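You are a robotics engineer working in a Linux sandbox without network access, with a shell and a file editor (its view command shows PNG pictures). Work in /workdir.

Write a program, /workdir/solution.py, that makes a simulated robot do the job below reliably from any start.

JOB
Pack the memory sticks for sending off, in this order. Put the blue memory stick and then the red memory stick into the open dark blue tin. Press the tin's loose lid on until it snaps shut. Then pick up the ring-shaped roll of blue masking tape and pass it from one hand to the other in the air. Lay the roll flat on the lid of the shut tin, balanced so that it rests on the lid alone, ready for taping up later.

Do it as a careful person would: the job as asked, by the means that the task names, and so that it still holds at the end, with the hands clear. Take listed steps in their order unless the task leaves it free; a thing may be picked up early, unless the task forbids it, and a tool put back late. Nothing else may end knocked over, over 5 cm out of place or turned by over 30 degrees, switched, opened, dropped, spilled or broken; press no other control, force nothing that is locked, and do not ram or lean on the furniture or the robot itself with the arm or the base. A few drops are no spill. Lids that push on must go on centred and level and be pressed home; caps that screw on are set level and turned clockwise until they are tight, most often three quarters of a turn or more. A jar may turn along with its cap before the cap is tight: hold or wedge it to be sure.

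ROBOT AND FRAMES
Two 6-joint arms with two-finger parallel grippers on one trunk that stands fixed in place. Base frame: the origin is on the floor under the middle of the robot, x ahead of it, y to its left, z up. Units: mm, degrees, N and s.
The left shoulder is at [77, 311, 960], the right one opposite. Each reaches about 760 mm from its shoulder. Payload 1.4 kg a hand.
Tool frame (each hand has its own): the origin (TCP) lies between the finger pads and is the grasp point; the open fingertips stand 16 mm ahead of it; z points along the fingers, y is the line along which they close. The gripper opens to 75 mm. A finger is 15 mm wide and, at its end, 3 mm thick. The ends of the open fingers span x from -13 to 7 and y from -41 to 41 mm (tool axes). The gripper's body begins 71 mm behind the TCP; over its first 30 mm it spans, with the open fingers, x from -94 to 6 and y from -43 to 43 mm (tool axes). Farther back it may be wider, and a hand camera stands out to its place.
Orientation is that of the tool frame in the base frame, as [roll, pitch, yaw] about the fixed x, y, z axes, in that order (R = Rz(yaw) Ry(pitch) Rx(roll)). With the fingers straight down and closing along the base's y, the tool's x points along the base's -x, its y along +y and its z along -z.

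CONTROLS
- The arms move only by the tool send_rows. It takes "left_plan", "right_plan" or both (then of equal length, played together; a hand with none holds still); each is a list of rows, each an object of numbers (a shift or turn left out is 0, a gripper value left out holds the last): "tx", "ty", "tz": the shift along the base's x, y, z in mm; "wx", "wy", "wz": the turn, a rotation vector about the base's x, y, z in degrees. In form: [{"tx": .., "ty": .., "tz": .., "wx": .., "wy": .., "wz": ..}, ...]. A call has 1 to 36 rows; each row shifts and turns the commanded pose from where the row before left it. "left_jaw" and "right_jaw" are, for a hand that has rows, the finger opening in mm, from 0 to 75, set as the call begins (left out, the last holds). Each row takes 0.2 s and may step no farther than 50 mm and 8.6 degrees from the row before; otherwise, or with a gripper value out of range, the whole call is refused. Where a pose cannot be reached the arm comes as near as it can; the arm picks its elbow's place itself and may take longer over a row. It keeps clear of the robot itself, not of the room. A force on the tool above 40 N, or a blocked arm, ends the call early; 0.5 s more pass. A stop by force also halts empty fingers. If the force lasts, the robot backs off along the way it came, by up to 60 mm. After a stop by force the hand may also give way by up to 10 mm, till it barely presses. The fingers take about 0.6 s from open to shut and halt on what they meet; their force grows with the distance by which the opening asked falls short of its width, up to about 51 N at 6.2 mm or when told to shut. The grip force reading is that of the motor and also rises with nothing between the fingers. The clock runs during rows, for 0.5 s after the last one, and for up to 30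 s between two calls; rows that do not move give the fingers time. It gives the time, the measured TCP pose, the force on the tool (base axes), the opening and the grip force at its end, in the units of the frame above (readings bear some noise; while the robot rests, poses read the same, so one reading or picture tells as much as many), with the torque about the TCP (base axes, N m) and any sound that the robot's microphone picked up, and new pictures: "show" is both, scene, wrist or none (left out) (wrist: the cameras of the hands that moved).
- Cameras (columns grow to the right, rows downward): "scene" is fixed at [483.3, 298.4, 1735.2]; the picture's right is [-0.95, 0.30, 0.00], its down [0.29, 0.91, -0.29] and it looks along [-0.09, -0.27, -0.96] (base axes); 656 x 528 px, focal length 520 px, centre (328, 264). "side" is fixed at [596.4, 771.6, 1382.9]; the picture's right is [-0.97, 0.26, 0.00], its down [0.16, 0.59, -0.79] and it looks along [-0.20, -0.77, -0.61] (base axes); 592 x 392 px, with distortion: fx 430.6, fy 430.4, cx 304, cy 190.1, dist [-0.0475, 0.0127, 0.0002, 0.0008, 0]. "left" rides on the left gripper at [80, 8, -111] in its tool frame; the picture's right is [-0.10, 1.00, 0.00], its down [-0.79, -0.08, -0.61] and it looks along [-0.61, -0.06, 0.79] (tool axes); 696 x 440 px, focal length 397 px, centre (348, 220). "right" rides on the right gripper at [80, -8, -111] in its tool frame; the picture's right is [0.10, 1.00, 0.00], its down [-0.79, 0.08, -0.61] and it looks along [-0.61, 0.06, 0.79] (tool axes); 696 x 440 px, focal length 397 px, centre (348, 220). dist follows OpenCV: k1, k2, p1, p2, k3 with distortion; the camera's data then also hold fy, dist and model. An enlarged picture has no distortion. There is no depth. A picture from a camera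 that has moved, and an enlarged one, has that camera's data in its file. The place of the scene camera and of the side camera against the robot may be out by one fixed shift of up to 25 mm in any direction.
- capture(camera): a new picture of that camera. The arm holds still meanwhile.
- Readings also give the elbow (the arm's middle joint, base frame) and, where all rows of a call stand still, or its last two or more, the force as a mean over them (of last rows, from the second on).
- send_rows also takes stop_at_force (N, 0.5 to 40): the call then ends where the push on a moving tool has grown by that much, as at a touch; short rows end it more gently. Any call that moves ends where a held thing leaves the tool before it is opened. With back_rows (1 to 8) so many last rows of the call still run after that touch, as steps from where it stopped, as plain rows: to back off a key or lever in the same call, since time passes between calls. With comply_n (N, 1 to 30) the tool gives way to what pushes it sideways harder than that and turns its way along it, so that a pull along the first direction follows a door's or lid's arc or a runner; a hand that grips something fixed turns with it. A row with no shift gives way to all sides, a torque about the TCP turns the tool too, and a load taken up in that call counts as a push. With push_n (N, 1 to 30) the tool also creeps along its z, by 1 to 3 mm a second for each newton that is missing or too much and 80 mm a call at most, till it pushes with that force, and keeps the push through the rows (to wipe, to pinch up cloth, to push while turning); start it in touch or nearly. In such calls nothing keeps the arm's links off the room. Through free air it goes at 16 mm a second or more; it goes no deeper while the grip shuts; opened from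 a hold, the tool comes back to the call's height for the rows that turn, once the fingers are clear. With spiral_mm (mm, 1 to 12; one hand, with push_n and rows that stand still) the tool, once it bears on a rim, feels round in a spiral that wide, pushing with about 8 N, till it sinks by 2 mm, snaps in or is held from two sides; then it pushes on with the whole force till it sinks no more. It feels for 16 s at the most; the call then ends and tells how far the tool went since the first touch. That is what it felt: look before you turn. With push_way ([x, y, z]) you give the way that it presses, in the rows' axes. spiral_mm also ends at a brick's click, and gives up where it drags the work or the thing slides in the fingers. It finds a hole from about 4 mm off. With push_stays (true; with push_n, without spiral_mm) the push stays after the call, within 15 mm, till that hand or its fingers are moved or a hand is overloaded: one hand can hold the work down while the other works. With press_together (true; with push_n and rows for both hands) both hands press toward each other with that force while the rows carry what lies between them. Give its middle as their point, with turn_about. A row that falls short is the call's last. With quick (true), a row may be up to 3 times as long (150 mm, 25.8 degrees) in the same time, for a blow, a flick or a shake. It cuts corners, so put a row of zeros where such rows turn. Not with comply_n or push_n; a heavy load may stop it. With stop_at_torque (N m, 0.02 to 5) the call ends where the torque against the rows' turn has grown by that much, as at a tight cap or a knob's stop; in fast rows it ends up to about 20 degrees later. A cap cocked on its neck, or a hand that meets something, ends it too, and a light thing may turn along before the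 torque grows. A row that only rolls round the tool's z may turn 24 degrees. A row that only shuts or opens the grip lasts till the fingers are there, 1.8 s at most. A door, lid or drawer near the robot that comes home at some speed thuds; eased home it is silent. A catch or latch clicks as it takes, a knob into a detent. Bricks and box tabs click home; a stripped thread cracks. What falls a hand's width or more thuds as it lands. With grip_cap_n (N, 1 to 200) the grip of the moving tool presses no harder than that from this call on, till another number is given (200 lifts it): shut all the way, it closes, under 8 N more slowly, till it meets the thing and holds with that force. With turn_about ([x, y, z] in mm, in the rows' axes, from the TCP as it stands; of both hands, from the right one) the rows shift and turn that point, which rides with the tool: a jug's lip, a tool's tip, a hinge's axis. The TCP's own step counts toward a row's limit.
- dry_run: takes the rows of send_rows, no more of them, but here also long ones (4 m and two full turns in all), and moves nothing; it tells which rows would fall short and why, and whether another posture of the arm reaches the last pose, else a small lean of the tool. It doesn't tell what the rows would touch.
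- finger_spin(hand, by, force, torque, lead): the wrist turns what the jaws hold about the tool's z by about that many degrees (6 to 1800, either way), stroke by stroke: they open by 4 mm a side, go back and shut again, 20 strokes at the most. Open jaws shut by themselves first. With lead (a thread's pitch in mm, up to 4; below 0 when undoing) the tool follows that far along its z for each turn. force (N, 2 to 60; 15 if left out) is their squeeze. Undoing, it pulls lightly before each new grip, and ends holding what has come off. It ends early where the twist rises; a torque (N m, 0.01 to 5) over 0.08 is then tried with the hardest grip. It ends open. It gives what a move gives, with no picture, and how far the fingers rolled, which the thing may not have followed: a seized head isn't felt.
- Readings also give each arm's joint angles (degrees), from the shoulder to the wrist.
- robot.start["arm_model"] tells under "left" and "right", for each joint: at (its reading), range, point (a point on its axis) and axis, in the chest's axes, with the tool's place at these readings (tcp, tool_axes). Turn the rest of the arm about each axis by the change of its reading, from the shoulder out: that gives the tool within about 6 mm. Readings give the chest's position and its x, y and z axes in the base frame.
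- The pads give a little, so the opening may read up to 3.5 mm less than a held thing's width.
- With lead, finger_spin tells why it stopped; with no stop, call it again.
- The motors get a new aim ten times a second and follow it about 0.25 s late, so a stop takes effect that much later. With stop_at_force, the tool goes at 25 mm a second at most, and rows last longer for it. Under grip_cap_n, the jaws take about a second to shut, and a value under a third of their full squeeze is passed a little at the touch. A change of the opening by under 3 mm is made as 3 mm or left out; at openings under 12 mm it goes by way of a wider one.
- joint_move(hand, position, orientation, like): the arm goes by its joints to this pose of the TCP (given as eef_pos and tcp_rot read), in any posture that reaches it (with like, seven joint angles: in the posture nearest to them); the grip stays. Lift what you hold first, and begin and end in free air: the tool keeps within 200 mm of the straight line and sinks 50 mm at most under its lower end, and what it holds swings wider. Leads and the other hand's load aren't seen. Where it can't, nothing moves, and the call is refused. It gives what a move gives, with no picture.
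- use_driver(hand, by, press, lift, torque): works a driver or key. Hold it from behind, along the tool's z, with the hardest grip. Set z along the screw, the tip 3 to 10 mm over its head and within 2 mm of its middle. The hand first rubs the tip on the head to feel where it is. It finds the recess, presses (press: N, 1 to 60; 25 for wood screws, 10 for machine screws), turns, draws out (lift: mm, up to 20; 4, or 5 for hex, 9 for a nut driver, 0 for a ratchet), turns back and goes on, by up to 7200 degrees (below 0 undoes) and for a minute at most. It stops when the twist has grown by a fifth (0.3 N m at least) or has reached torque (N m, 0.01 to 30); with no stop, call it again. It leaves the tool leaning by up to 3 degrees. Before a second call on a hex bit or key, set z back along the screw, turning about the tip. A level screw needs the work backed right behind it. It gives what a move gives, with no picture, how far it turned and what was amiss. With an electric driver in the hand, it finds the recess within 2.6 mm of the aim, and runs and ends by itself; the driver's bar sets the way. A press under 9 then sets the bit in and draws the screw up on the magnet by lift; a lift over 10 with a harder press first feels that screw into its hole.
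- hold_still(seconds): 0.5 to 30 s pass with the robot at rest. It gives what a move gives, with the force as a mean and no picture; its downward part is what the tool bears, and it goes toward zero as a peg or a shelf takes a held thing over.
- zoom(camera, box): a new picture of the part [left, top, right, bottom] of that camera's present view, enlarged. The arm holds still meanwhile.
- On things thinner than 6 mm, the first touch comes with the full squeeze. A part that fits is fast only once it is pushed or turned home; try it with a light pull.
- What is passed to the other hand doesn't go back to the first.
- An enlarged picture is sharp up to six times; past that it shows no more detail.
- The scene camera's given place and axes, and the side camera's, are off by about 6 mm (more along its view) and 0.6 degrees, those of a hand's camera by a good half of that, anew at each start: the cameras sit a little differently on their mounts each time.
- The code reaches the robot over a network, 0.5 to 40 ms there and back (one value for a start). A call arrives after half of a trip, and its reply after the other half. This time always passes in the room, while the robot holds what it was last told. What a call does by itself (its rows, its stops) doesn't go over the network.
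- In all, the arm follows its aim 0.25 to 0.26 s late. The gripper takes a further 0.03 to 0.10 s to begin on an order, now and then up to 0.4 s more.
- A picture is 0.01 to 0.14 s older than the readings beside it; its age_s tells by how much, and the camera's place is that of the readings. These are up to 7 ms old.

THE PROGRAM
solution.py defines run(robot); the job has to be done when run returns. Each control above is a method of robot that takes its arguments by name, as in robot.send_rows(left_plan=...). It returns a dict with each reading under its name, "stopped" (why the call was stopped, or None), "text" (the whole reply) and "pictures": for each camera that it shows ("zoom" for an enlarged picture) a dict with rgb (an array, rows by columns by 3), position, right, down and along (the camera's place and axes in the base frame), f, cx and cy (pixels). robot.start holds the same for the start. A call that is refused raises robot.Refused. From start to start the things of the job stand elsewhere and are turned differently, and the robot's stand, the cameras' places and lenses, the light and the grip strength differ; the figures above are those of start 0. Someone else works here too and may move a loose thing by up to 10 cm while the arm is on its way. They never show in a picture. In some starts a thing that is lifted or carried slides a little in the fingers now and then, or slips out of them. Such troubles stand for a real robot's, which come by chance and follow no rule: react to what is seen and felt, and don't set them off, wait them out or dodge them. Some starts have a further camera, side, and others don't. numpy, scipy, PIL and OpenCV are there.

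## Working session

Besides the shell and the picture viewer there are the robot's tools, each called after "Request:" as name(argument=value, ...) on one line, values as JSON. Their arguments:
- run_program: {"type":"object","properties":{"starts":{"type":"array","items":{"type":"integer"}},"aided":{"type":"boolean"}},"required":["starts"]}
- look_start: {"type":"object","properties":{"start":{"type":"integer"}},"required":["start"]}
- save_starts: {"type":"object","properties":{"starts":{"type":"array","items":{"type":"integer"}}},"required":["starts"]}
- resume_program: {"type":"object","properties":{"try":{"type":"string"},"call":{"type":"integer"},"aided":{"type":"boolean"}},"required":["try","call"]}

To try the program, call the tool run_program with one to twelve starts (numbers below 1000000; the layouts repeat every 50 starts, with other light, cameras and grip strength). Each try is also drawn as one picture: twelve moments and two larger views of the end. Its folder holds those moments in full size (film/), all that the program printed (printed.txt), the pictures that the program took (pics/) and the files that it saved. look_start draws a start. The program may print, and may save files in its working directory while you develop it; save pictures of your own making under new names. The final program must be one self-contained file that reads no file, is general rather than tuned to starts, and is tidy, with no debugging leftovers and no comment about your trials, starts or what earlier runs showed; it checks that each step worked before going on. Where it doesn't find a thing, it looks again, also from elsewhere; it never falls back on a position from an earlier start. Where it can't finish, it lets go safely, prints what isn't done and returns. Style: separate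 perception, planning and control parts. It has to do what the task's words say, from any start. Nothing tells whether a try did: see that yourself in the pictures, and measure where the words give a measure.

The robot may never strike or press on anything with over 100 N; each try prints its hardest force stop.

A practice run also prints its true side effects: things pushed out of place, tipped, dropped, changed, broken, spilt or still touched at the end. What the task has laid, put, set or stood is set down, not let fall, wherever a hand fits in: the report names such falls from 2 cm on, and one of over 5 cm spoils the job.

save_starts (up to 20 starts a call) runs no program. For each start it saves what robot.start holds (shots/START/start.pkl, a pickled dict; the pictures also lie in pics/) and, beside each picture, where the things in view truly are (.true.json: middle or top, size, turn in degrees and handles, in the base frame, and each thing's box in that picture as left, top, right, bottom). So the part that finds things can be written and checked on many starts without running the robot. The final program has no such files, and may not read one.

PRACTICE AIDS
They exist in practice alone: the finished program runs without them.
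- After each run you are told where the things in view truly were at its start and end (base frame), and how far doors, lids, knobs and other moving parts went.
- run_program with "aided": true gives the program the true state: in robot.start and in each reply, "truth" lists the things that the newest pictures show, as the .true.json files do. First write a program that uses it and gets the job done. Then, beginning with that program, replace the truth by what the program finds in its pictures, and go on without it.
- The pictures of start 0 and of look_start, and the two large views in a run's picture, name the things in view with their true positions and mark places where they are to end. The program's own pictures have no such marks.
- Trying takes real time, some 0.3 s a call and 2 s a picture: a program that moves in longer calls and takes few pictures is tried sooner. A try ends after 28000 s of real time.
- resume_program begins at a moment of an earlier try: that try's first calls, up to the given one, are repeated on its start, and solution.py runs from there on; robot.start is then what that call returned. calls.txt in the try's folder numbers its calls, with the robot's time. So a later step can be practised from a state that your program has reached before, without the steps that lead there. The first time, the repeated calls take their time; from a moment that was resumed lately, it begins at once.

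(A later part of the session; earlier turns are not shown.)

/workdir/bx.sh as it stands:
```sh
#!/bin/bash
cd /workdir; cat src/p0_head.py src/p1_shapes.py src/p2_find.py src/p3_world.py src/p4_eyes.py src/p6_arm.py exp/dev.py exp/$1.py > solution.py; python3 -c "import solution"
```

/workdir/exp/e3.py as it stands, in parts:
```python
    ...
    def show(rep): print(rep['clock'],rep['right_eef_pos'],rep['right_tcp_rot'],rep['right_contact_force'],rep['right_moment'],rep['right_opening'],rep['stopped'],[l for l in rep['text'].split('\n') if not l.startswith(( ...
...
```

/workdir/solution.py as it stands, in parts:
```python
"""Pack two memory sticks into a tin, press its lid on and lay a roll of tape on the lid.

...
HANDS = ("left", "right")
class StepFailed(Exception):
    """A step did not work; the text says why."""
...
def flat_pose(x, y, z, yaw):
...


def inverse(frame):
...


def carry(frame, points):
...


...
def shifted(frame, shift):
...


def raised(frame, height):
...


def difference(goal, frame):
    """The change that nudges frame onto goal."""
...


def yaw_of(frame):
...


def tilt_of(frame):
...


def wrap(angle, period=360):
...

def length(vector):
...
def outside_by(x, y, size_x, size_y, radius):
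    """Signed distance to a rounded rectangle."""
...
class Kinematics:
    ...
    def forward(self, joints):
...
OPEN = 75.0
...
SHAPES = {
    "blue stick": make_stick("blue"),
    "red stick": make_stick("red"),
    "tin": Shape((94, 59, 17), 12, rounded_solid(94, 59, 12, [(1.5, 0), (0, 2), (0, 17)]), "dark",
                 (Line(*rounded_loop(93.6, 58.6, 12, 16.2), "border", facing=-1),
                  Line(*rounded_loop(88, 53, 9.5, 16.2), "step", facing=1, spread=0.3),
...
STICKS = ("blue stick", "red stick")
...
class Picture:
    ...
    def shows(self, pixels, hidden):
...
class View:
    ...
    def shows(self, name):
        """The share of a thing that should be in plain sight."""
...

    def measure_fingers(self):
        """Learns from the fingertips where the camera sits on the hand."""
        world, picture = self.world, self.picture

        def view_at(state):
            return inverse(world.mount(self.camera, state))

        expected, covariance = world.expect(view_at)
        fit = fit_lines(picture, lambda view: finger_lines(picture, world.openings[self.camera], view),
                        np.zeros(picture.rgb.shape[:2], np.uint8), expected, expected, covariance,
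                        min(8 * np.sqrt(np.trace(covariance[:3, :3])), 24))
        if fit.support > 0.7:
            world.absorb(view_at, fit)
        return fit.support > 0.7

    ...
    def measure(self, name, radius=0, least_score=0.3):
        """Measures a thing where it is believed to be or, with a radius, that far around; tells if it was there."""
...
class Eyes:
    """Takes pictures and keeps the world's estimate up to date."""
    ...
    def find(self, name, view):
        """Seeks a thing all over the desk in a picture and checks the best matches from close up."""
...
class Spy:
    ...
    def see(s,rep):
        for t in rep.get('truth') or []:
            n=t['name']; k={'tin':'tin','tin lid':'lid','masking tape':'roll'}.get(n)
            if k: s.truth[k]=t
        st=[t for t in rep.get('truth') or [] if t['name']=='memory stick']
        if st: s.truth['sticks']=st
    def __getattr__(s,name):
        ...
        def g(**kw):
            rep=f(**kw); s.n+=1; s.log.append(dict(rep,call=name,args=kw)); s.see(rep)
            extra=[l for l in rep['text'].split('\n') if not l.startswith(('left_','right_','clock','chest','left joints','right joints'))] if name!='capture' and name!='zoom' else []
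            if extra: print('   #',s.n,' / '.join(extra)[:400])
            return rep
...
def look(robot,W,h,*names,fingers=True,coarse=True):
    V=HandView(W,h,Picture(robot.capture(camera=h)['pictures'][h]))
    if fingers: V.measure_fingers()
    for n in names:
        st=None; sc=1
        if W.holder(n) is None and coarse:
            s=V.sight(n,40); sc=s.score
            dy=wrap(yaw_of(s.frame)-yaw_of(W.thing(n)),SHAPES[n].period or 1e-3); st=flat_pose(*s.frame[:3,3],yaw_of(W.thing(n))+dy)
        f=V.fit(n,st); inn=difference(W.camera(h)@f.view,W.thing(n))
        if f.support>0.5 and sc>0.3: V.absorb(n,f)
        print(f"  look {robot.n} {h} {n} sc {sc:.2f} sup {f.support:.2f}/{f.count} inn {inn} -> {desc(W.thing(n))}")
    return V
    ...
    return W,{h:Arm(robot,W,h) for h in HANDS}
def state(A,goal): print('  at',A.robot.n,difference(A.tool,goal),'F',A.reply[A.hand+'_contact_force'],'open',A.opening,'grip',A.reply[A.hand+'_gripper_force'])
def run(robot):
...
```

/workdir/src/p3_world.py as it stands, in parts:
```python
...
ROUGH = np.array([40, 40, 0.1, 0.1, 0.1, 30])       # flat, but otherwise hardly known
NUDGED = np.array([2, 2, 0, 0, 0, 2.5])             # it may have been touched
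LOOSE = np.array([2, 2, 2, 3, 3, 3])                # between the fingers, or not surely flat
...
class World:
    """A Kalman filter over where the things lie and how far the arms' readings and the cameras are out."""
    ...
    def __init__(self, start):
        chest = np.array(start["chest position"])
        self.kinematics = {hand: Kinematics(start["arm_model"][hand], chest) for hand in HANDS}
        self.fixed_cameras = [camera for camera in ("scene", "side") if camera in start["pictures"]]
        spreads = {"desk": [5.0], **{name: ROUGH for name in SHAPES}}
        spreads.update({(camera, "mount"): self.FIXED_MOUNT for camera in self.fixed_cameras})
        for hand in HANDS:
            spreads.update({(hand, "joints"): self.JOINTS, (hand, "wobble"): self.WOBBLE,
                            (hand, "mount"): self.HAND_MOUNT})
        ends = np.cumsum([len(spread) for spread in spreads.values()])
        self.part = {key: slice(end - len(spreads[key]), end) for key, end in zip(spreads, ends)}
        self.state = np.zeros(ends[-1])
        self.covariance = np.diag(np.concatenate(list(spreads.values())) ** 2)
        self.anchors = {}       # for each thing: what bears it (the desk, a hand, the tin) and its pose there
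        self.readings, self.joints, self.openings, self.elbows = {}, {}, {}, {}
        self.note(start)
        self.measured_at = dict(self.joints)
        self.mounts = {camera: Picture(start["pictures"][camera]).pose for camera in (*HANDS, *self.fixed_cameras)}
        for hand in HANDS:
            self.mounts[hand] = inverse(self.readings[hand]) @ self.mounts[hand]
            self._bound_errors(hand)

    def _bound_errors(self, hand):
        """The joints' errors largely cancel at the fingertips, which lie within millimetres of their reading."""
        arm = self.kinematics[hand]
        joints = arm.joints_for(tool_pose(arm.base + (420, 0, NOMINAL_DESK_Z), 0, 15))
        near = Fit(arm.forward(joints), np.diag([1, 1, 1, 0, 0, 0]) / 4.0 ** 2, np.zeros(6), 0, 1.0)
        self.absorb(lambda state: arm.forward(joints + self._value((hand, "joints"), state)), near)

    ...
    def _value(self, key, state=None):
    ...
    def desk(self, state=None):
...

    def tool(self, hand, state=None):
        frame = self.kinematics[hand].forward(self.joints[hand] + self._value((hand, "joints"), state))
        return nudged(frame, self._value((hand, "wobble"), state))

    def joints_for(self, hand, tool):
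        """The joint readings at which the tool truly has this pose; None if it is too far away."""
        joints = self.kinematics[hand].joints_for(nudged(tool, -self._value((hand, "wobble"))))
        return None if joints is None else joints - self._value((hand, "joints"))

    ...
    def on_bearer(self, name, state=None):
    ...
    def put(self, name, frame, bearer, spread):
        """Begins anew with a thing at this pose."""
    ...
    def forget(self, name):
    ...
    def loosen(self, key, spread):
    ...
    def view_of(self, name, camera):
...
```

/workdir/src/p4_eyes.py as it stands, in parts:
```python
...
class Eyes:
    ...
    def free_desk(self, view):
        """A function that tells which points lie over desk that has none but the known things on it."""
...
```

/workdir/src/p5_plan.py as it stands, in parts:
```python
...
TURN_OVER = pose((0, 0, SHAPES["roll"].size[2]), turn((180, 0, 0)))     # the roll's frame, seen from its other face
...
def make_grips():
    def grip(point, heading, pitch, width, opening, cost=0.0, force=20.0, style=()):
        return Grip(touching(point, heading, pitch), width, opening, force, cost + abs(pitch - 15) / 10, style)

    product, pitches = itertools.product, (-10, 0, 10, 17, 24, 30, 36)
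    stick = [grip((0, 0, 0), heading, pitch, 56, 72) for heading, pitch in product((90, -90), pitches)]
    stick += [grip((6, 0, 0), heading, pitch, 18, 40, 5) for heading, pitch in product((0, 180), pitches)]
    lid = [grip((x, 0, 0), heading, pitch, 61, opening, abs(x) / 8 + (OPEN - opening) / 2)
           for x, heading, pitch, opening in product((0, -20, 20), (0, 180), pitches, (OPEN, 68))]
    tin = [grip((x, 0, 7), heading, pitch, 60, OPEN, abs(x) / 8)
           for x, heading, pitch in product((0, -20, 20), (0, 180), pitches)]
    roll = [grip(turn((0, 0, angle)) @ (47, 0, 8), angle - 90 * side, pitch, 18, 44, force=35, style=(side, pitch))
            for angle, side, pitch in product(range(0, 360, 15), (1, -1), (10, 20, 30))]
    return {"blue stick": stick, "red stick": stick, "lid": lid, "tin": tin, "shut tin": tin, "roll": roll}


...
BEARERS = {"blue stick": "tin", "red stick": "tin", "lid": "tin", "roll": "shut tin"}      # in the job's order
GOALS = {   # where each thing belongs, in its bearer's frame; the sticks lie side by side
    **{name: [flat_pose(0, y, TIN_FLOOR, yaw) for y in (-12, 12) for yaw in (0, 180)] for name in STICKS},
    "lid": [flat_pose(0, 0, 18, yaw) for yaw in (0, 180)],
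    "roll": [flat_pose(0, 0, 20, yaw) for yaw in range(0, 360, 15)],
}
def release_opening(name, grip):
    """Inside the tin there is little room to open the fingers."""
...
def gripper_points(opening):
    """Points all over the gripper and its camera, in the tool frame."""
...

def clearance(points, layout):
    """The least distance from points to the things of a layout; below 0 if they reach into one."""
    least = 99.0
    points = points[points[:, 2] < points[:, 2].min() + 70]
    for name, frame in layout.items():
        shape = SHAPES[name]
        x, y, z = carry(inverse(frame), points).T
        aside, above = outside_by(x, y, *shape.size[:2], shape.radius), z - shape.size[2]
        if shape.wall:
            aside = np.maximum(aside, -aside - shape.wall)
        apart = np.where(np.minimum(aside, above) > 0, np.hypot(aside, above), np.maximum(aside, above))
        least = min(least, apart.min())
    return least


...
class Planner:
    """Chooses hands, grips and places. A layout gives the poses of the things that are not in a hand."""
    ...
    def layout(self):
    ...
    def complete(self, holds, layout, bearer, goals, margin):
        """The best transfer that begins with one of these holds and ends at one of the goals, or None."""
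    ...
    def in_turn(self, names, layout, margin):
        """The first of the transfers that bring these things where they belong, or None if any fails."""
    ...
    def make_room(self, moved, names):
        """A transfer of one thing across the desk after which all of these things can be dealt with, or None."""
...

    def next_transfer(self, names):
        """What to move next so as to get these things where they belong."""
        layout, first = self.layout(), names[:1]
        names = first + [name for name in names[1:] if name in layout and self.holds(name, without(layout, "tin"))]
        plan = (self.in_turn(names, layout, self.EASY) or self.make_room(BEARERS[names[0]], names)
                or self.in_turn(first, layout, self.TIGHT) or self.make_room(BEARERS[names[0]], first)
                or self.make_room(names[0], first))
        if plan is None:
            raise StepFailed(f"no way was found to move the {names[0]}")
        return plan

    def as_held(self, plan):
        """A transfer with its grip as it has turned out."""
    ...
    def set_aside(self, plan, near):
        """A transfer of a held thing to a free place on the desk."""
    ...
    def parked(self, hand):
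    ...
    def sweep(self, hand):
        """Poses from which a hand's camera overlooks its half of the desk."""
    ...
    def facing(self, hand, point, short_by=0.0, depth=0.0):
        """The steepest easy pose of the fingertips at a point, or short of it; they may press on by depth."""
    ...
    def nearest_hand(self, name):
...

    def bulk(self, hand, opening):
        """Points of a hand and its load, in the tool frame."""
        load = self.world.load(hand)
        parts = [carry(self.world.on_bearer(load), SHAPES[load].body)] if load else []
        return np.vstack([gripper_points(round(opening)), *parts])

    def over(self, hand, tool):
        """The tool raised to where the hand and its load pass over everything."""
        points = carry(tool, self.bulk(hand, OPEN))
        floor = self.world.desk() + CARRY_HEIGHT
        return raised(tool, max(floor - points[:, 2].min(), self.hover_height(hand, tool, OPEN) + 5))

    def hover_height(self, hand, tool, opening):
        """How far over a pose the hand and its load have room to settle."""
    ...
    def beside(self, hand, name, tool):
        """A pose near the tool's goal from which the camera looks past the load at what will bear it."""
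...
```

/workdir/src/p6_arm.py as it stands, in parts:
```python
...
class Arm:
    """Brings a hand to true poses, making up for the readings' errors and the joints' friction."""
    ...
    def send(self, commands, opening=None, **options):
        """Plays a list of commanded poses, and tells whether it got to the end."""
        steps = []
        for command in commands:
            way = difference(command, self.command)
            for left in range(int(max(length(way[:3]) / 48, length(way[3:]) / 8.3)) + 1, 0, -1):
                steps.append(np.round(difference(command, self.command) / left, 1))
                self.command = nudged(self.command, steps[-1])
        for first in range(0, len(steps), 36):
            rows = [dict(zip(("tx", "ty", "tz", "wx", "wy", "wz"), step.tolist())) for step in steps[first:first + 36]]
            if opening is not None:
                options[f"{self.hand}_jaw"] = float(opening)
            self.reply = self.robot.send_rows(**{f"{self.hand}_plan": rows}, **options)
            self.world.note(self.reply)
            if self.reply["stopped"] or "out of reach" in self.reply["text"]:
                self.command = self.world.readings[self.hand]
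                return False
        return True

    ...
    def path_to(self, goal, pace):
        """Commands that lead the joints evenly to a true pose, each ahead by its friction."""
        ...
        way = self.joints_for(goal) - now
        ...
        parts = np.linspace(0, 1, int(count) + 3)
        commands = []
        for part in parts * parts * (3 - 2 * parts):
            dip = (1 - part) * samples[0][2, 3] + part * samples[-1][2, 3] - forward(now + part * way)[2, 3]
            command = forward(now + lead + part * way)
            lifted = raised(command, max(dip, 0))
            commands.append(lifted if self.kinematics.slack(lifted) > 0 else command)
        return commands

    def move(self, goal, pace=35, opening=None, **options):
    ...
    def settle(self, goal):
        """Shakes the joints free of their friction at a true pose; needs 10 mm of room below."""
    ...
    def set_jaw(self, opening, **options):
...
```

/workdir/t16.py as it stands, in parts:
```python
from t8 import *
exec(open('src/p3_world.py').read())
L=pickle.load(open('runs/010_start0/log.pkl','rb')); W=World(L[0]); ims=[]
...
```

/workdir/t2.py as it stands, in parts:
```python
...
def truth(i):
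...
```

```bash
cd /workdir && cat > sub.py <<'E'
def sub(f,a,b,n=1):
    s=open(f).read(); assert s.count(a)>=1,(f,a); s=s.replace(a,b) if n==0 else s.replace(a,b,n); open(f,'w').write(s)
E
python3 - <<'E'
from sub import sub
f='src/p5_plan.py'
sub(f,'''        plan = (self.in_turn(names, layout, self.EASY) or self.make_room(BEARERS[names[0]], names)
                or self.in_turn(first, layout, self.TIGHT) or self.make_room(BEARERS[names[0]], first)
                or self.make_room(names[0], first))
        if plan is None:
''','''        plan = (self.in_turn(names, layout, self.EASY) or self.make_room(BEARERS[names[0]], names)
                or self.in_turn(first, layout, self.TIGHT))
        for moved in sorted(layout, key=lambda name: (name != BEARERS[names[0]], name != names[0])):
            plan = plan or self.make_room(moved, first)
        if plan is None:
''')
sub(f,'''    stick = [grip((0, 0, 0), heading, pitch, 56, 72) for heading, pitch in product((90, -90), pitches)]
''','''    stick = [grip((0, 0, 0), heading, pitch, 56, opening, (72 - opening) / 2)
             for heading, pitch, opening in product((90, -90), pitches, (72, 64))]
''')
sub(f,'''    def bulk(self, hand, opening):
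        """Points of a hand and its load, in the tool frame."""
        load = self.world.load(hand)
        parts = [carry(self.world.on_bearer(load), SHAPES[load].body)] if load else []
        return np.vstack([gripper_points(round(opening)), *parts])

''','')
sub(f,'self.bulk(hand, ','bulk(self.world, hand, ',0)
sub(f,'''def clearance(points, layout):''','''def bulk(world, hand, opening):
    """Points of a hand and its load, in the tool frame."""
    load = world.load(hand)
    parts = [carry(world.on_bearer(load), SHAPES[load].body)] if load else []
    return np.vstack([gripper_points(round(opening)), *parts])


def clearance(points, layout):''')
f='src/p6_arm.py'
sub(f,'''        commands = []
        for part in parts * parts * (3 - 2 * parts):
            dip = (1 - part) * samples[0][2, 3] + part * samples[-1][2, 3] - forward(now + part * way)[2, 3]
            command = forward(now + lead + part * way)
            lifted = raised(command, max(dip, 0))
''','''        parts = parts * parts * (3 - 2 * parts)
        points, errors = bulk(self.world, self.hand, self.opening), self.world.joint_errors(self.hand)
        lowest = np.array([carry(forward(now + errors + part * way), points)[:, 2].min() for part in parts])
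        commands = []
        for part, dip in zip(parts, (1 - parts) * lowest[0] + parts * lowest[-1] - lowest):
            command = forward(now + lead + part * way)
            lifted = raised(command, max(dip, 0))
''')
sub(f,'''            self.reply = self.robot.send_rows(**{f"{self.hand}_plan": rows}, **options)
''','''            try:
                self.reply = self.robot.send_rows(**{f"{self.hand}_plan": rows}, **options)
            except self.robot.Refused as refusal:
                self.command = self.world.readings[self.hand]
                raise StepFailed(f"a move was refused: {refusal}") from refusal
''')
f='src/p3_world.py'
sub(f,'''    def tool(self, hand, state=None):
        frame = self.kinematics[hand].forward(self.joints[hand] + self._value((hand, "joints"), state))
''','''    def joint_errors(self, hand, state=None):
        return self._value((hand, "joints"), state)

    def tool(self, hand, state=None):
        frame = self.kinematics[hand].forward(self.joints[hand] + self.joint_errors(hand, state))
''')
sub(f,'joints - self._value((hand, "joints"))','joints - self.joint_errors(hand)')
sub(f,'arm.forward(joints + self._value((hand, "joints"), state))','arm.forward(joints + self.joint_errors(hand, state))')
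E
cat > src/p7_job.py <<'E'


# ======================================================================================
# Control: handling things
# ======================================================================================

class Worker:
    """Looks at, picks, places, presses and passes things, and checks each move."""

    OVERSHOOT = 2.5         # by which a hand aims below what it is to touch

    def __init__(self, robot):
        self.world = World(robot.start)
        self.eyes = Eyes(robot, self.world)
        self.planner = Planner(self.world)
        self.arms = {hand: Arm(robot, self.world, hand) for hand in HANDS}
        self.holding = None         # the transfer under way and where its thing was taken from

    def park(self, *hands):
        for hand in hands:
            goal = self.planner.parked(hand)
            if length(difference(goal, self.arms[hand].tool)[:3]) > 40:
                self.arms[hand].move(goal, pace=45)

    def take_turn(self, hand):
        self.park(*[other for other in HANDS if other != hand])
        return self.arms[hand]

    def overviews(self):
        """Views of the desk, the handiest first."""
        self.park(*HANDS)
        for camera in self.world.fixed_cameras:
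            yield self.eyes.view(camera)
        for hand in HANDS:
            for viewpoint in self.planner.sweep(hand):
                self.take_turn(hand).move(viewpoint)
                yield self.eyes.view(hand)

    def look(self, arm, name, radius):
        """Measures the hand's load, a thing and what lies in it; fails if the thing isn't where it should show."""
        world, view = self.world, self.eyes.view(arm.hand)
        if world.load(arm.hand):
            view.measure(world.load(arm.hand), 15)
        elif arm.opening > 40:
            view.measure_fingers()
        if name in SHAPES and not view.measure(name, radius) and view.shows(name) > 0.6 and radius:
            if world.bearer(name) not in HANDS:
                world.forget(name)
            raise StepFailed(f"the {name} is not where it was")
        for stick in STICKS:
            if world.bearer(stick) == name and world.bearer("lid") != name:
                view.measure(stick, 30)
        return view

    def inspect(self, hand, name):
        arm = self.take_turn(hand)
        arm.move(self.planner.viewpoint(hand, name), opening=OPEN)
        return self.look(arm, name, 120)

    def home_in(self, arm, goal, name):
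        """Settles a hand at goal(), a pose that follows from what its camera sees of a thing."""
        for _ in range(5):
            arm.move(goal(), pace=15)
            arm.settle(goal())
            self.look(arm, name, 0)
            miss = difference(goal(), arm.tool)
            if length(miss[:2]) < 1.3 and abs(miss[2]) < 3 and length(miss[3:]) < 2:
                return
            if length(miss[:3]) > 20:
                break
        if length(miss[:3]) > 4:
            raise StepFailed(f"the {arm.hand} hand could not be lined up with the {name}")

    def come_down(self, arm, goal, name, opening):
        """Brings a hand over goal(), lines it up there and lowers it."""
        planner = self.planner
        arm.move(planner.over(arm.hand, goal()), opening=None if self.world.load(arm.hand) else opening)
        height = planner.hover_height(arm.hand, goal(), opening)
        self.home_in(arm, lambda: raised(goal(), height), name)
        arm.move(raised(goal(), -self.OVERSHOOT), pace=8)
        if arm.tool[2, 3] > goal()[2, 3] + 5:
            raise StepFailed(f"the {arm.hand} hand met something on its way down")

    def grasp(self, arm, name, grip):
        """Shuts the fingers on a thing, which centres it between them."""
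        arm.set_jaw(0, grip_cap_n=grip.force)
        if abs(arm.opening - grip.width) > 4.5:
            arm.set_jaw(grip.opening)
            raise StepFailed(f"the {arm.hand} hand did not get hold of the {name}")
        held = inverse(arm.tool) @ self.world.frame(name)
        held[1, 3] = inverse(grip.tool)[1, 3]
        self.world.put(name, arm.tool @ held, arm.hand, LOOSE)

    def pick(self, plan):
        arm, origin = self.arms[plan.hand], self.world.frame(plan.name)
        self.come_down(arm, lambda: self.world.frame(plan.name) @ plan.grip.tool, plan.name, plan.grip.opening)
        self.grasp(arm, plan.name, plan.grip)
        self.holding = plan, origin
        arm.move(self.planner.over(plan.hand, arm.tool), pace=15)
        self.look(arm, None, 0)

    def place(self, plan):
        world, planner, arm, name = self.world, self.planner, self.arms[plan.hand], plan.name

        def goal():
            return world.frame(plan.bearer) @ plan.goal @ inverse(world.on_bearer(name))

        if plan.bearer != "desk":
            arm.move(planner.beside(plan.hand, name, goal()))
            self.look(arm, plan.bearer, 120)
            plan = planner.complete([planner.as_held(plan)], planner.layout(), plan.bearer, GOALS[name], planner.TIGHT)
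            if plan is None:
                raise StepFailed(f"the {name} cannot be put in its place as it is held")
        opening = release_opening(name, plan.grip)
        self.come_down(arm, goal, plan.bearer, opening)
        landed = world.frame(name)
        arm.set_jaw(opening)
        base = world.frame(plan.bearer) @ plan.goal
        world.put(name, flat_pose(*landed[:2, 3], base[2, 3], yaw_of(landed)), plan.bearer,
                  NUDGED if plan.bearer == "desk" else LOOSE)
        self.holding = None
        arm.move(planner.over(plan.hand, arm.tool), pace=15)

    def press_lid(self, arm):
        """Pushes on the lid's middle with the shut fingers, harder and harder; tells if it snapped."""
        def goal():
            return self.planner.facing(arm.hand, carry(self.world.frame("lid"), (0, 0, 3)), depth=80)

        self.come_down(arm, goal, "lid", 0)
        snapped, at_touch = False, arm.reply[f"{arm.hand}_contact_force"][2]
        for _ in range(8):
            moved = arm.send([raised(arm.command, -5), raised(arm.command, -10)])
            snapped = "snap" in str(arm.reply.get("heard"))
            if snapped or not moved or arm.reply[f"{arm.hand}_contact_force"][2] - at_touch > 28:
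                break
        arm.move(self.planner.over(arm.hand, arm.tool), pace=15)
        self.world.loosen("tin", NUDGED)
        return snapped

    def hand_over(self, plan):
        """Passes the roll in the air: the taker grips its wall from the other face, and only then the giver lets go."""
        world, grip = self.world, plan.then.grip
        giver, taker = self.arms[plan.hand], self.arms[plan.then.hand]
        meeting = world.frame("desk") @ plan.goal
        to_taker, waiting = -meeting[:3, 2], meeting @ TURN_OVER @ grip.tool
        taker.move(shifted(waiting, 45 * waiting[:3, 0] + 55 * to_taker), opening=grip.opening)
        for back in (60, 0):
            giver.move(shifted(meeting @ inverse(world.on_bearer("roll")), -back * to_taker))
        self.look(giver, None, 0)
        world.put("roll", world.frame("roll") @ TURN_OVER, giver.hand, LOOSE / 2)
        self.look(taker, "roll", 30)

        def goal():
            return world.frame("roll") @ grip.tool

        self.home_in(taker, lambda: shifted(goal(), 32 * to_taker), "roll")
        taker.move(goal(), pace=8)
        self.grasp(taker, "roll", grip)
        giver.set_jaw(plan.grip.opening)
        self.holding, self.planner.taker = (plan.then, self.holding[1]), taker.hand
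        giver.move(shifted(giver.tool, -60 * to_taker), pace=15)
        self.park(giver.hand)
        self.look(taker, None, 0)

    def free_hands(self):
        """After a failure: draws the empty hands back and sets down what is still held."""
        world = self.world
        for arm in self.arms.values():
            load = world.load(arm.hand)
            if load and arm.opening < self.holding[0].grip.width - 8:
                world.forget(load)
            if not world.load(arm.hand) and arm.tool[2, 3] < world.desk() + 180:
                arm.move(shifted(arm.tool, -50 * arm.tool[:3, 2]), pace=15)
                self.park(arm.hand)
        for arm in self.arms.values():
            load = world.load(arm.hand)
            if load:
                if load == "roll" and world.on_bearer(load)[2, 2] > 0:
                    world.put(load, world.frame(load) @ TURN_OVER, arm.hand, LOOSE)
                arm.move(self.planner.over(arm.hand, arm.tool), pace=15)
                self.look(arm, None, 0)
                self.place(self.planner.set_aside(*self.holding))


# ======================================================================================
# The job
# ======================================================================================

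class Job:
    """Takes the steps in their order, and takes a step anew from what is then seen if it fails."""

    STEPS = {"blue stick": "putting the blue memory stick into the tin",
             "red stick": "putting the red memory stick into the tin",
             "lid": "pressing the lid shut",
             "roll": "passing the roll over and laying it on the lid"}

    def __init__(self, robot):
        self.worker = Worker(robot)
        self.world, self.planner = self.worker.world, self.worker.planner
        self.done = set()
        self.last_hand = None

    def to_do(self):
        self.done -= {name for name in self.done if self.world.bearer(name) == "desk"}
        return [name for name in self.STEPS if name not in self.done]

    def locate(self, needed):
        """Seeks whatever has been lost track of, from one view after another till the needed things are found."""
        world, eyes = self.world, self.worker.eyes
        names = ("shut tin", "roll") if "lid" in self.done else ("roll", "tin", "lid", *STICKS)
        for view in self.worker.overviews():
            for name in names:
                if name not in world.anchors:
                    bearer = BEARERS.get(name)
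                    handled = self.last_hand and bearer in world.anchors
                    guesses = [(raised(world.frame(bearer), GOALS[name][0][2, 3]), bearer)] if handled else []
                    eyes.find(name, view, guesses)
            if view.camera == "scene":
                self.planner.is_free = eyes.free_desk(view)
            if all(name in world.anchors for name in needed):
                return
        raise StepFailed("not found: " + ", ".join(name for name in needed if name not in world.anchors))

    def lies_well(self, name):
        """Whether a thing has been measured to lie in or on its bearer as it should."""
        frame = self.world.on_bearer(name)
        if name in STICKS:
            x, y, z = carry(frame, SHAPES[name].body).T
            return outside_by(x, y, 88, 53, 9.5).max() < 3 and z.max() < 15
        return length(frame[:2, 3]) < 8 and tilt_of(frame) < 5

    def finish(self, name):
        """Checks a thing that has been put on its bearer, and presses the lid home."""
        world, worker = self.world, self.worker
        hand = self.last_hand
        if name in STICKS:
            if not worker.inspect(hand, "tin").measure(name, 30):
                world.forget(name)
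                raise StepFailed(f"the {name} is not to be seen in the tin")
        else:
            worker.inspect(hand, name)
        if not self.lies_well(name) or name == "lid" and not worker.press_lid(worker.arms[hand]):
            world.put(name, world.frame(name), "desk", LOOSE)
            raise StepFailed(f"the {name} does not sit as it should")
        self.done.add(name)
        if name == "lid":
            lid = world.frame("lid")
            world.forget("tin")
            world.put("shut tin", flat_pose(*lid[:2, 3], world.desk(), yaw_of(lid)), "desk", ROUGH)

    def advance(self):
        """Does what is due next."""
        world, worker, names = self.world, self.worker, self.to_do()
        needed = [names[0], BEARERS[names[0]]]
        if any(name not in world.anchors for name in needed):
            self.locate(needed)
        elif self.last_hand is None:
            self.last_hand = self.planner.nearest_hand("tin")
            worker.inspect(self.last_hand, "tin")
        elif world.bearer(names[0]) != "desk":
            self.finish(names[0])
        else:
            plan = self.planner.next_transfer(names)
            planned_at = world.frame(plan.name)
            worker.inspect(plan.hand, plan.name)
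            if length(difference(world.frame(plan.name), planned_at)) < 12:
                worker.pick(plan)
                if plan.then:
                    worker.hand_over(plan)
                    plan = plan.then
                self.last_hand = plan.hand
                worker.place(plan)

    def run(self):
        failures, in_trouble = 0, False
        for _ in range(80):
            try:
                if in_trouble:
                    self.worker.free_hands()
                    in_trouble = False
                if not self.to_do() or failures > 10:
                    break
                self.advance()
            except StepFailed as trouble:
                print(f"Trouble: {trouble}.")
                failures, in_trouble = failures + 1, True
                if failures > 14:
                    break
        self.worker.park(*HANDS)
        for name in self.to_do():
            print(f"Not done: {self.STEPS[name]}.")


def run(robot):
    Job(robot).run()
E
cat > exp/dev2.py <<'E'


import pickle, sys, time, traceback
np.set_printoptions(precision=1,suppress=True,linewidth=170)
class Spy:
    def __init__(s,robot):
        s.r=robot; s.start=robot.start; s.Refused=robot.Refused; s.log=[dict(robot.start,call='start')]; s.truth={}; s.n=0; s.see(robot.start); s.clock=0
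    def see(s,rep):
        for t in rep.get('truth') or []:
            k={'tin':'tin','tin lid':'lid','masking tape':'roll'}.get(t['name'])
            if k: s.truth[k]=t
        st=[t for t in rep.get('truth') or [] if t['name']=='memory stick']
        if st: s.truth['sticks']=st
    def __getattr__(s,name):
        f=getattr(s.r,name)
        def g(**kw):
            rep=f(**kw); s.n+=1; s.log.append({k:v for k,v in dict(rep,call=name,args=kw).items() if k!='pictures'}); s.see(rep); s.clock=rep.get('clock',s.clock)
            if 'pictures' in rep and rep['pictures']: s.last_pictures=rep['pictures']
            extra=[l for l in rep['text'].split('\n') if not l.startswith(('left_','right_','clock','chest','left joints','right joints'))] if name!='capture' and name!='zoom' else []
            if extra: print('   #',s.n,' / '.join(extra)[:400])
            return rep
        return g
def desc(F): return f"{F[:3,3]} yaw {yaw_of(F):.1f} tilt {tilt_of(F):.1f}"
SPY=None
def patch(cls,name):
    def deco(f):
        old=getattr(cls,name); setattr(cls,name,lambda self,*a,**k:f(old,self,*a,**k))
    return deco
def truth_of(name,F):
    T=SPY.truth; ts=T.get('sticks',[]) if 'stick' in name else [T[name.replace('shut tin','lid')]] if name.replace('shut tin','lid') in T else []
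    if not ts: return ''
    c=carry(F,(0,0,18.5 if name=='shut tin' else SHAPES[name].size[2]/2)); t=min(ts,key=lambda t:length(c-t['centre']))
    return f" ERR {c-t['centre']} {wrap(yaw_of(F)-t['yaw']-(90 if 'stick' in name else 0),180) if name!='roll' else 0:.0f}"
@patch(View,'fit')
def _(old,self,*a,**k):
    f=old(self,*a,**k); self.fits=getattr(self,'fits',[])+[f]; return f
@patch(View,'measure')
def _(old,self,name,radius=0):
    W=self.world; self.fits=[]; v0=W.view_of(name,self.camera)(None); sh=self.shows(name)
    snap=pickle.dumps(W)
    ok=old(self,name,radius); d=difference(W.view_of(name,self.camera)(None),v0)
    pickle.dump((snap,self.camera,SPY.last_pictures,name,radius),open(f'm{SPY.n:03d}_{name.replace(" ","_")}.pkl','wb'))
    print(f"    {SPY.n} {self.camera[0]} {name}@{W.bearer(name)} {'ok' if ok else 'NO'} sh{sh:.1f}",' '.join(f'{f.support:.2f}/{f.count}' for f in self.fits),f"d{length(d[:3]):.1f}/{length(d[3:]):.1f}",desc(W.frame(name) if W.bearer(name)=='desk' else W.on_bearer(name)),truth_of(name,W.frame(name)))
    return ok
@patch(View,'measure_fingers')
def _(old,self):
    ok=old(self)
    if not ok: print('    ',SPY.n,'fingers NO')
    return ok
@patch(Eyes,'find')
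def _(old,self,name,view,guesses=()):
    ok=old(self,name,view,guesses); print('  find',SPY.n,view.camera,name,desc(self.world.frame(name)) if ok else 'NO',self.world.bearer(name)); return ok
@patch(Planner,'next_transfer')
def _(old,self,names):
    t=old(self,names); print(f"PLAN #{SPY.n} t={SPY.clock:.0f} {t.hand} {t.name} -> {t.bearer} {desc(t.goal)} pitch {np.degrees(np.arcsin(-t.grip.tool[2,0])):.0f} open {t.grip.opening} merit {t.merit:.0f}",t.then.grip.style if t.then else ''); return t
@patch(Worker,'home_in')
def _(old,self,arm,goal,name):
    old(self,arm,goal,name); print('  homed',SPY.n,difference(goal(),arm.tool))
@patch(Worker,'come_down')
def _(old,self,arm,goal,name,opening):
    try: old(self,arm,goal,name,opening)
    finally:
        try: print('  down',SPY.n,difference(goal(),arm.tool),'F',arm.reply[arm.hand+'_contact_force'])
        except KeyError: pass
@patch(Arm,'set_jaw')
def _(old,self,opening,**k):
    old(self,opening,**k); print('  jaw',SPY.n,self.hand,opening,'->',self.opening,'grip',self.reply[self.hand+'_gripper_force'],'F',self.reply[self.hand+'_contact_force'])
@patch(Job,'finish')
def _(old,self,name):
    print('FINISH',SPY.n,name); old(self,name)
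def run(robot):
    global SPY
    real=sys.stdout; sys.stdout=open('out.txt','w'); SPY=Spy(robot); t0=time.time()
    try: main(SPY)
    except Exception: traceback.print_exc(file=sys.stdout)
    finally:
        pickle.dump(SPY.log,open('log.pkl','wb')); print('END calls',SPY.n,'clock',SPY.clock,'real',round(time.time()-t0)); sys.stdout.flush()
        print(''.join(l[:150] for l in open('out.txt') if l.startswith(('Trouble','Not done','END','Traceback'))),file=real)
def main(robot): Job(robot).run()
E
cat > bd.sh <<'E'
#!/bin/bash
# dev build: job + logging (+ optional exp file);  bf.sh = final build
cd /workdir; cat src/p[0-7]*.py exp/dev2.py ${1:+exp/$1.py} > solution.py; python3 -c "import solution"
E
cat > bf.sh <<'E'
#!/bin/bash
cd /workdir; cat src/p[0-7]*.py > solution.py; python3 -c "import solution"
E
chmod +x bd.sh bf.sh; ./bd.sh; df -h /workdir | tail -1
```

```text
/dev/vda        252G  2.3G   79G   3% /
```

Request:
run_program(starts=[0], aided=true)

```text
start 0: the program ran to its end; ended at 16 s after 10 calls; force stops 0; side effects: none; picture: runs/012_start0/film.png
truly, at the start (base frame, mm): memory stick middle [500.0, 98.0, 754.0], turned 0.0 degrees; tin middle [466.0, -1.0, 758.0], turned 84.0 degrees; memory stick middle [510.0, -262.0, 754.0], turned 0.0 degrees; masking tape middle [566.0, 278.0, 762.0], turned -128.0 degrees; tin lid middle [510.0, -180.0, 751.0], turned 0.0 degrees; memory card middle [670.0, 467.0, 772.0], turned -90.0 degrees; memory card middle [670.0, 501.0, 772.0], turned -90.0 degrees; memory card middle [670.0, 433.0, 772.0], turned -90.0 degrees
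truly, at the end (base frame, mm): memory stick middle [500.0, 98.0, 754.0], turned 0.0 degrees; tin middle [466.0, -1.0, 758.0], turned 84.0 degrees; memory stick middle [510.0, -262.0, 754.0], turned 0.0 degrees; masking tape middle [566.0, 278.0, 762.0], turned -128.0 degrees; tin lid middle [510.0, -180.0, 751.0], turned 0.0 degrees; patch lead plug middle [685.0, 0.0, 756.0], turned -112.0 degrees; patch lead plug middle [685.0, 110.0, 756.0], turned 112.0 degrees; patch lead middle [724.0, 57.0, 753.0]; recorder level wheel middle [720.0, 216.0, 771.0], turned to 135.0 degrees (shut 0.0, open 270.0); top pedestal drawer middle [623.0, -120.0, 503.0], slid to 0.0 (shut 0.0, open 455.0); field recorder stop key middle [700.0, 246.0, 790.0], slid to -0.0 (shut 0.0, open 2.0); field recorder record key middle [700.0, 278.0, 790.0], slid to -0.0 (shut 0.0, open 2.0); microfibre cloth middle [786.0, -284.0, 753.0], its own corners [[616.0, -450.0, 753.0], [940.0, -452.0, 753.0], [948.0, -129.0, 754.0], [625.0, -127.0, 753.0]], 100% lying open; memory card middle [670.0, 467.0, 772.0], turned -90.0 degrees; recorder power switch middle [702.0, 322.0, 792.0], slid to 0.0 (shut 0.0, open 8.0); memory card middle [670.0, 501.0, 772.0], turned -90.0 degrees
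truly, parts that move: recorder level wheel turns from 0 (shut) to 270 (open) degrees: 135 at the start, 135 to 135 on the way, 135 at the end; top pedestal drawer slides from 0 (shut) to 455 (open) mm: 0 at the start, 0 to 0 on the way, 0 at the end; field recorder stop key slides from 0 (shut) to 2 (open) mm: -0 at the start, -0 to -0 on the way, -0 at the end; field recorder record key slides from 0 (shut) to 2 (open) mm: -0 at the start, -0 to -0 on the way, -0 at the end; recorder power switch slides from 0 (shut) to 8 (open) mm: 0 at the start, 0 to 0 on the way, 0 at the end
Traceback (most recent call last):
END calls 10 clock 15.7 real 17
```

```bash
cd /workdir && cat runs/012_start0/out.txt | cut -c1-200
```

```text
  find 3 scene roll [561.1 264.6 748.7] yaw -1.0 tilt 0.0 desk
  find 4 scene tin [465.6 -10.5 748.7] yaw 84.3 tilt 0.0 desk
  find 5 scene lid [ 511.  -192.4  748.6] yaw 0.6 tilt 0.0 desk
  find 6 scene blue stick [498.4  84.8 748.6] yaw 90.6 tilt 0.0 desk
  find 8 scene red stick [ 512.2 -274.2  748.6] yaw 90.6 tilt 0.0 desk
Traceback (most recent call last):
  File "solution.py", line 1697, in run
    try: main(SPY)
         ~~~~^^^^^
  File "solution.py", line 1702, in main
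    def main(robot): Job(robot).run()
                     ~~~~~~~~~~~~~~^^
  File "solution.py", line 1611, in run
    self.advance()
    ~~~~~~~~~~~~^^
  File "solution.py", line 1587, in advance
    worker.inspect(self.last_hand, "tin")
    ~~~~~~~~~~~~~~^^^^^^^^^^^^^^^^^^^^^^^
  File "solution.py", line 1386, in inspect
    return self.look(arm, name, 120)
           ~~~~~~~~~^^^^^^^^^^^^^^^^
  File "solution.py", line 1374, in look
    if name in SHAPES and not view.measure(name, radius) and view.shows(name) > 0.6 and radius:
                              ~~~~~~~~~~~~^^^^^^^^^^^^^^
  File "solution.py", line 1650, in <lambda>
    old=getattr(cls,name); setattr(cls,name,lambda self,*a,**k:f(old,self,*a,**k))
                                                               ~^^^^^^^^^^^^^^^^^
  File "solution.py", line 1663, in _
    snap=pickle.dumps(W)
_pickle.PicklingError: Can't pickle <class '<run_path>.World'>: import of module '<run_path>' failed
END calls 10 clock 15.7 real 17
```

```bash
cd /workdir && python3 - <<'E'
from sub import sub
sub('exp/dev2.py','snap=pickle.dumps(W)',"snap=pickle.dumps({k:v for k,v in W.__dict__.items() if k!='kinematics'})")
E
./bd.sh; wc -l src/*
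```

```text
  183 src/p0_head.py
  214 src/p1_shapes.py
  106 src/p2_find.py
  236 src/p3_world.py
  183 src/p4_eyes.py
  316 src/p5_plan.py
   90 src/p6_arm.py
  295 src/p7_job.py
 1623 total
```

Request:
run_program(starts=[0], aided=true)

```text
start 0: the program ran to its end; ended at 418 s after 241 calls; force stops 0; side effects: travel tin/cap is still touched; picture: runs/013_start0/film.png
truly, at the start (base frame, mm): memory stick middle [500.0, 98.0, 754.0], turned 0.0 degrees; tin middle [466.0, -1.0, 758.0], turned 84.0 degrees; memory stick middle [510.0, -262.0, 754.0], turned 0.0 degrees; masking tape middle [566.0, 278.0, 762.0], turned -128.0 degrees; tin lid middle [510.0, -180.0, 751.0], turned 0.0 degrees; memory card middle [670.0, 467.0, 772.0], turned -90.0 degrees; memory card middle [670.0, 501.0, 772.0], turned -90.0 degrees; memory card middle [670.0, 433.0, 772.0], turned -90.0 degrees
truly, at the end (base frame, mm): memory stick middle [482.0, 2.0, 758.0], turned -7.0 degrees; tin middle [472.0, 6.0, 758.0], turned 83.0 degrees; memory stick middle [459.0, 7.0, 758.0], turned -7.0 degrees; masking tape middle [566.0, 278.0, 762.0], turned -128.0 degrees; tin lid middle [234.0, 473.0, 958.0], turned -136.0 degrees
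truly, parts that move: recorder level wheel turns from 0 (shut) to 270 (open) degrees: 135 at the start, 135 to 135 on the way, 135 at the end; top pedestal drawer slides from 0 (shut) to 455 (open) mm: 0 at the start, 0 to 0 on the way, 0 at the end; field recorder stop key slides from 0 (shut) to 2 (open) mm: -0 at the start, -0 to -0 on the way, -0 at the end; field recorder record key slides from 0 (shut) to 2 (open) mm: -0 at the start, -0 to -0 on the way, -0 at the end; recorder power switch slides from 0 (shut) to 8 (open) mm: 0 at the start, 0 to 0 on the way, 0 at the end
Trouble: the blue stick is not to be seen in the tin.
Trouble: the lid does not sit as it should.
Trouble: the lid is not where it was.
Trouble: the lid does not sit as it should.
Trouble: the left hand met something on its way down.
Trouble: the left hand met something on its way down.
Trouble: the left hand met something on its way down.
Trouble: the left hand met something on its way down.
Trouble: the left hand met something on its way down.
Trouble: the left hand met something on its way down.
Trouble: the left hand met something on its way down.
Trouble: the left hand met something on its way down.
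Trouble: the left hand met something on its way down.
Trouble: the left hand met something on its way down.
Trouble: the left hand met something on its way down.
Not done: pressing the lid shut.
Not done: passing the roll over and laying it on the lid.
END calls 241 clock 417.7 real 403
```

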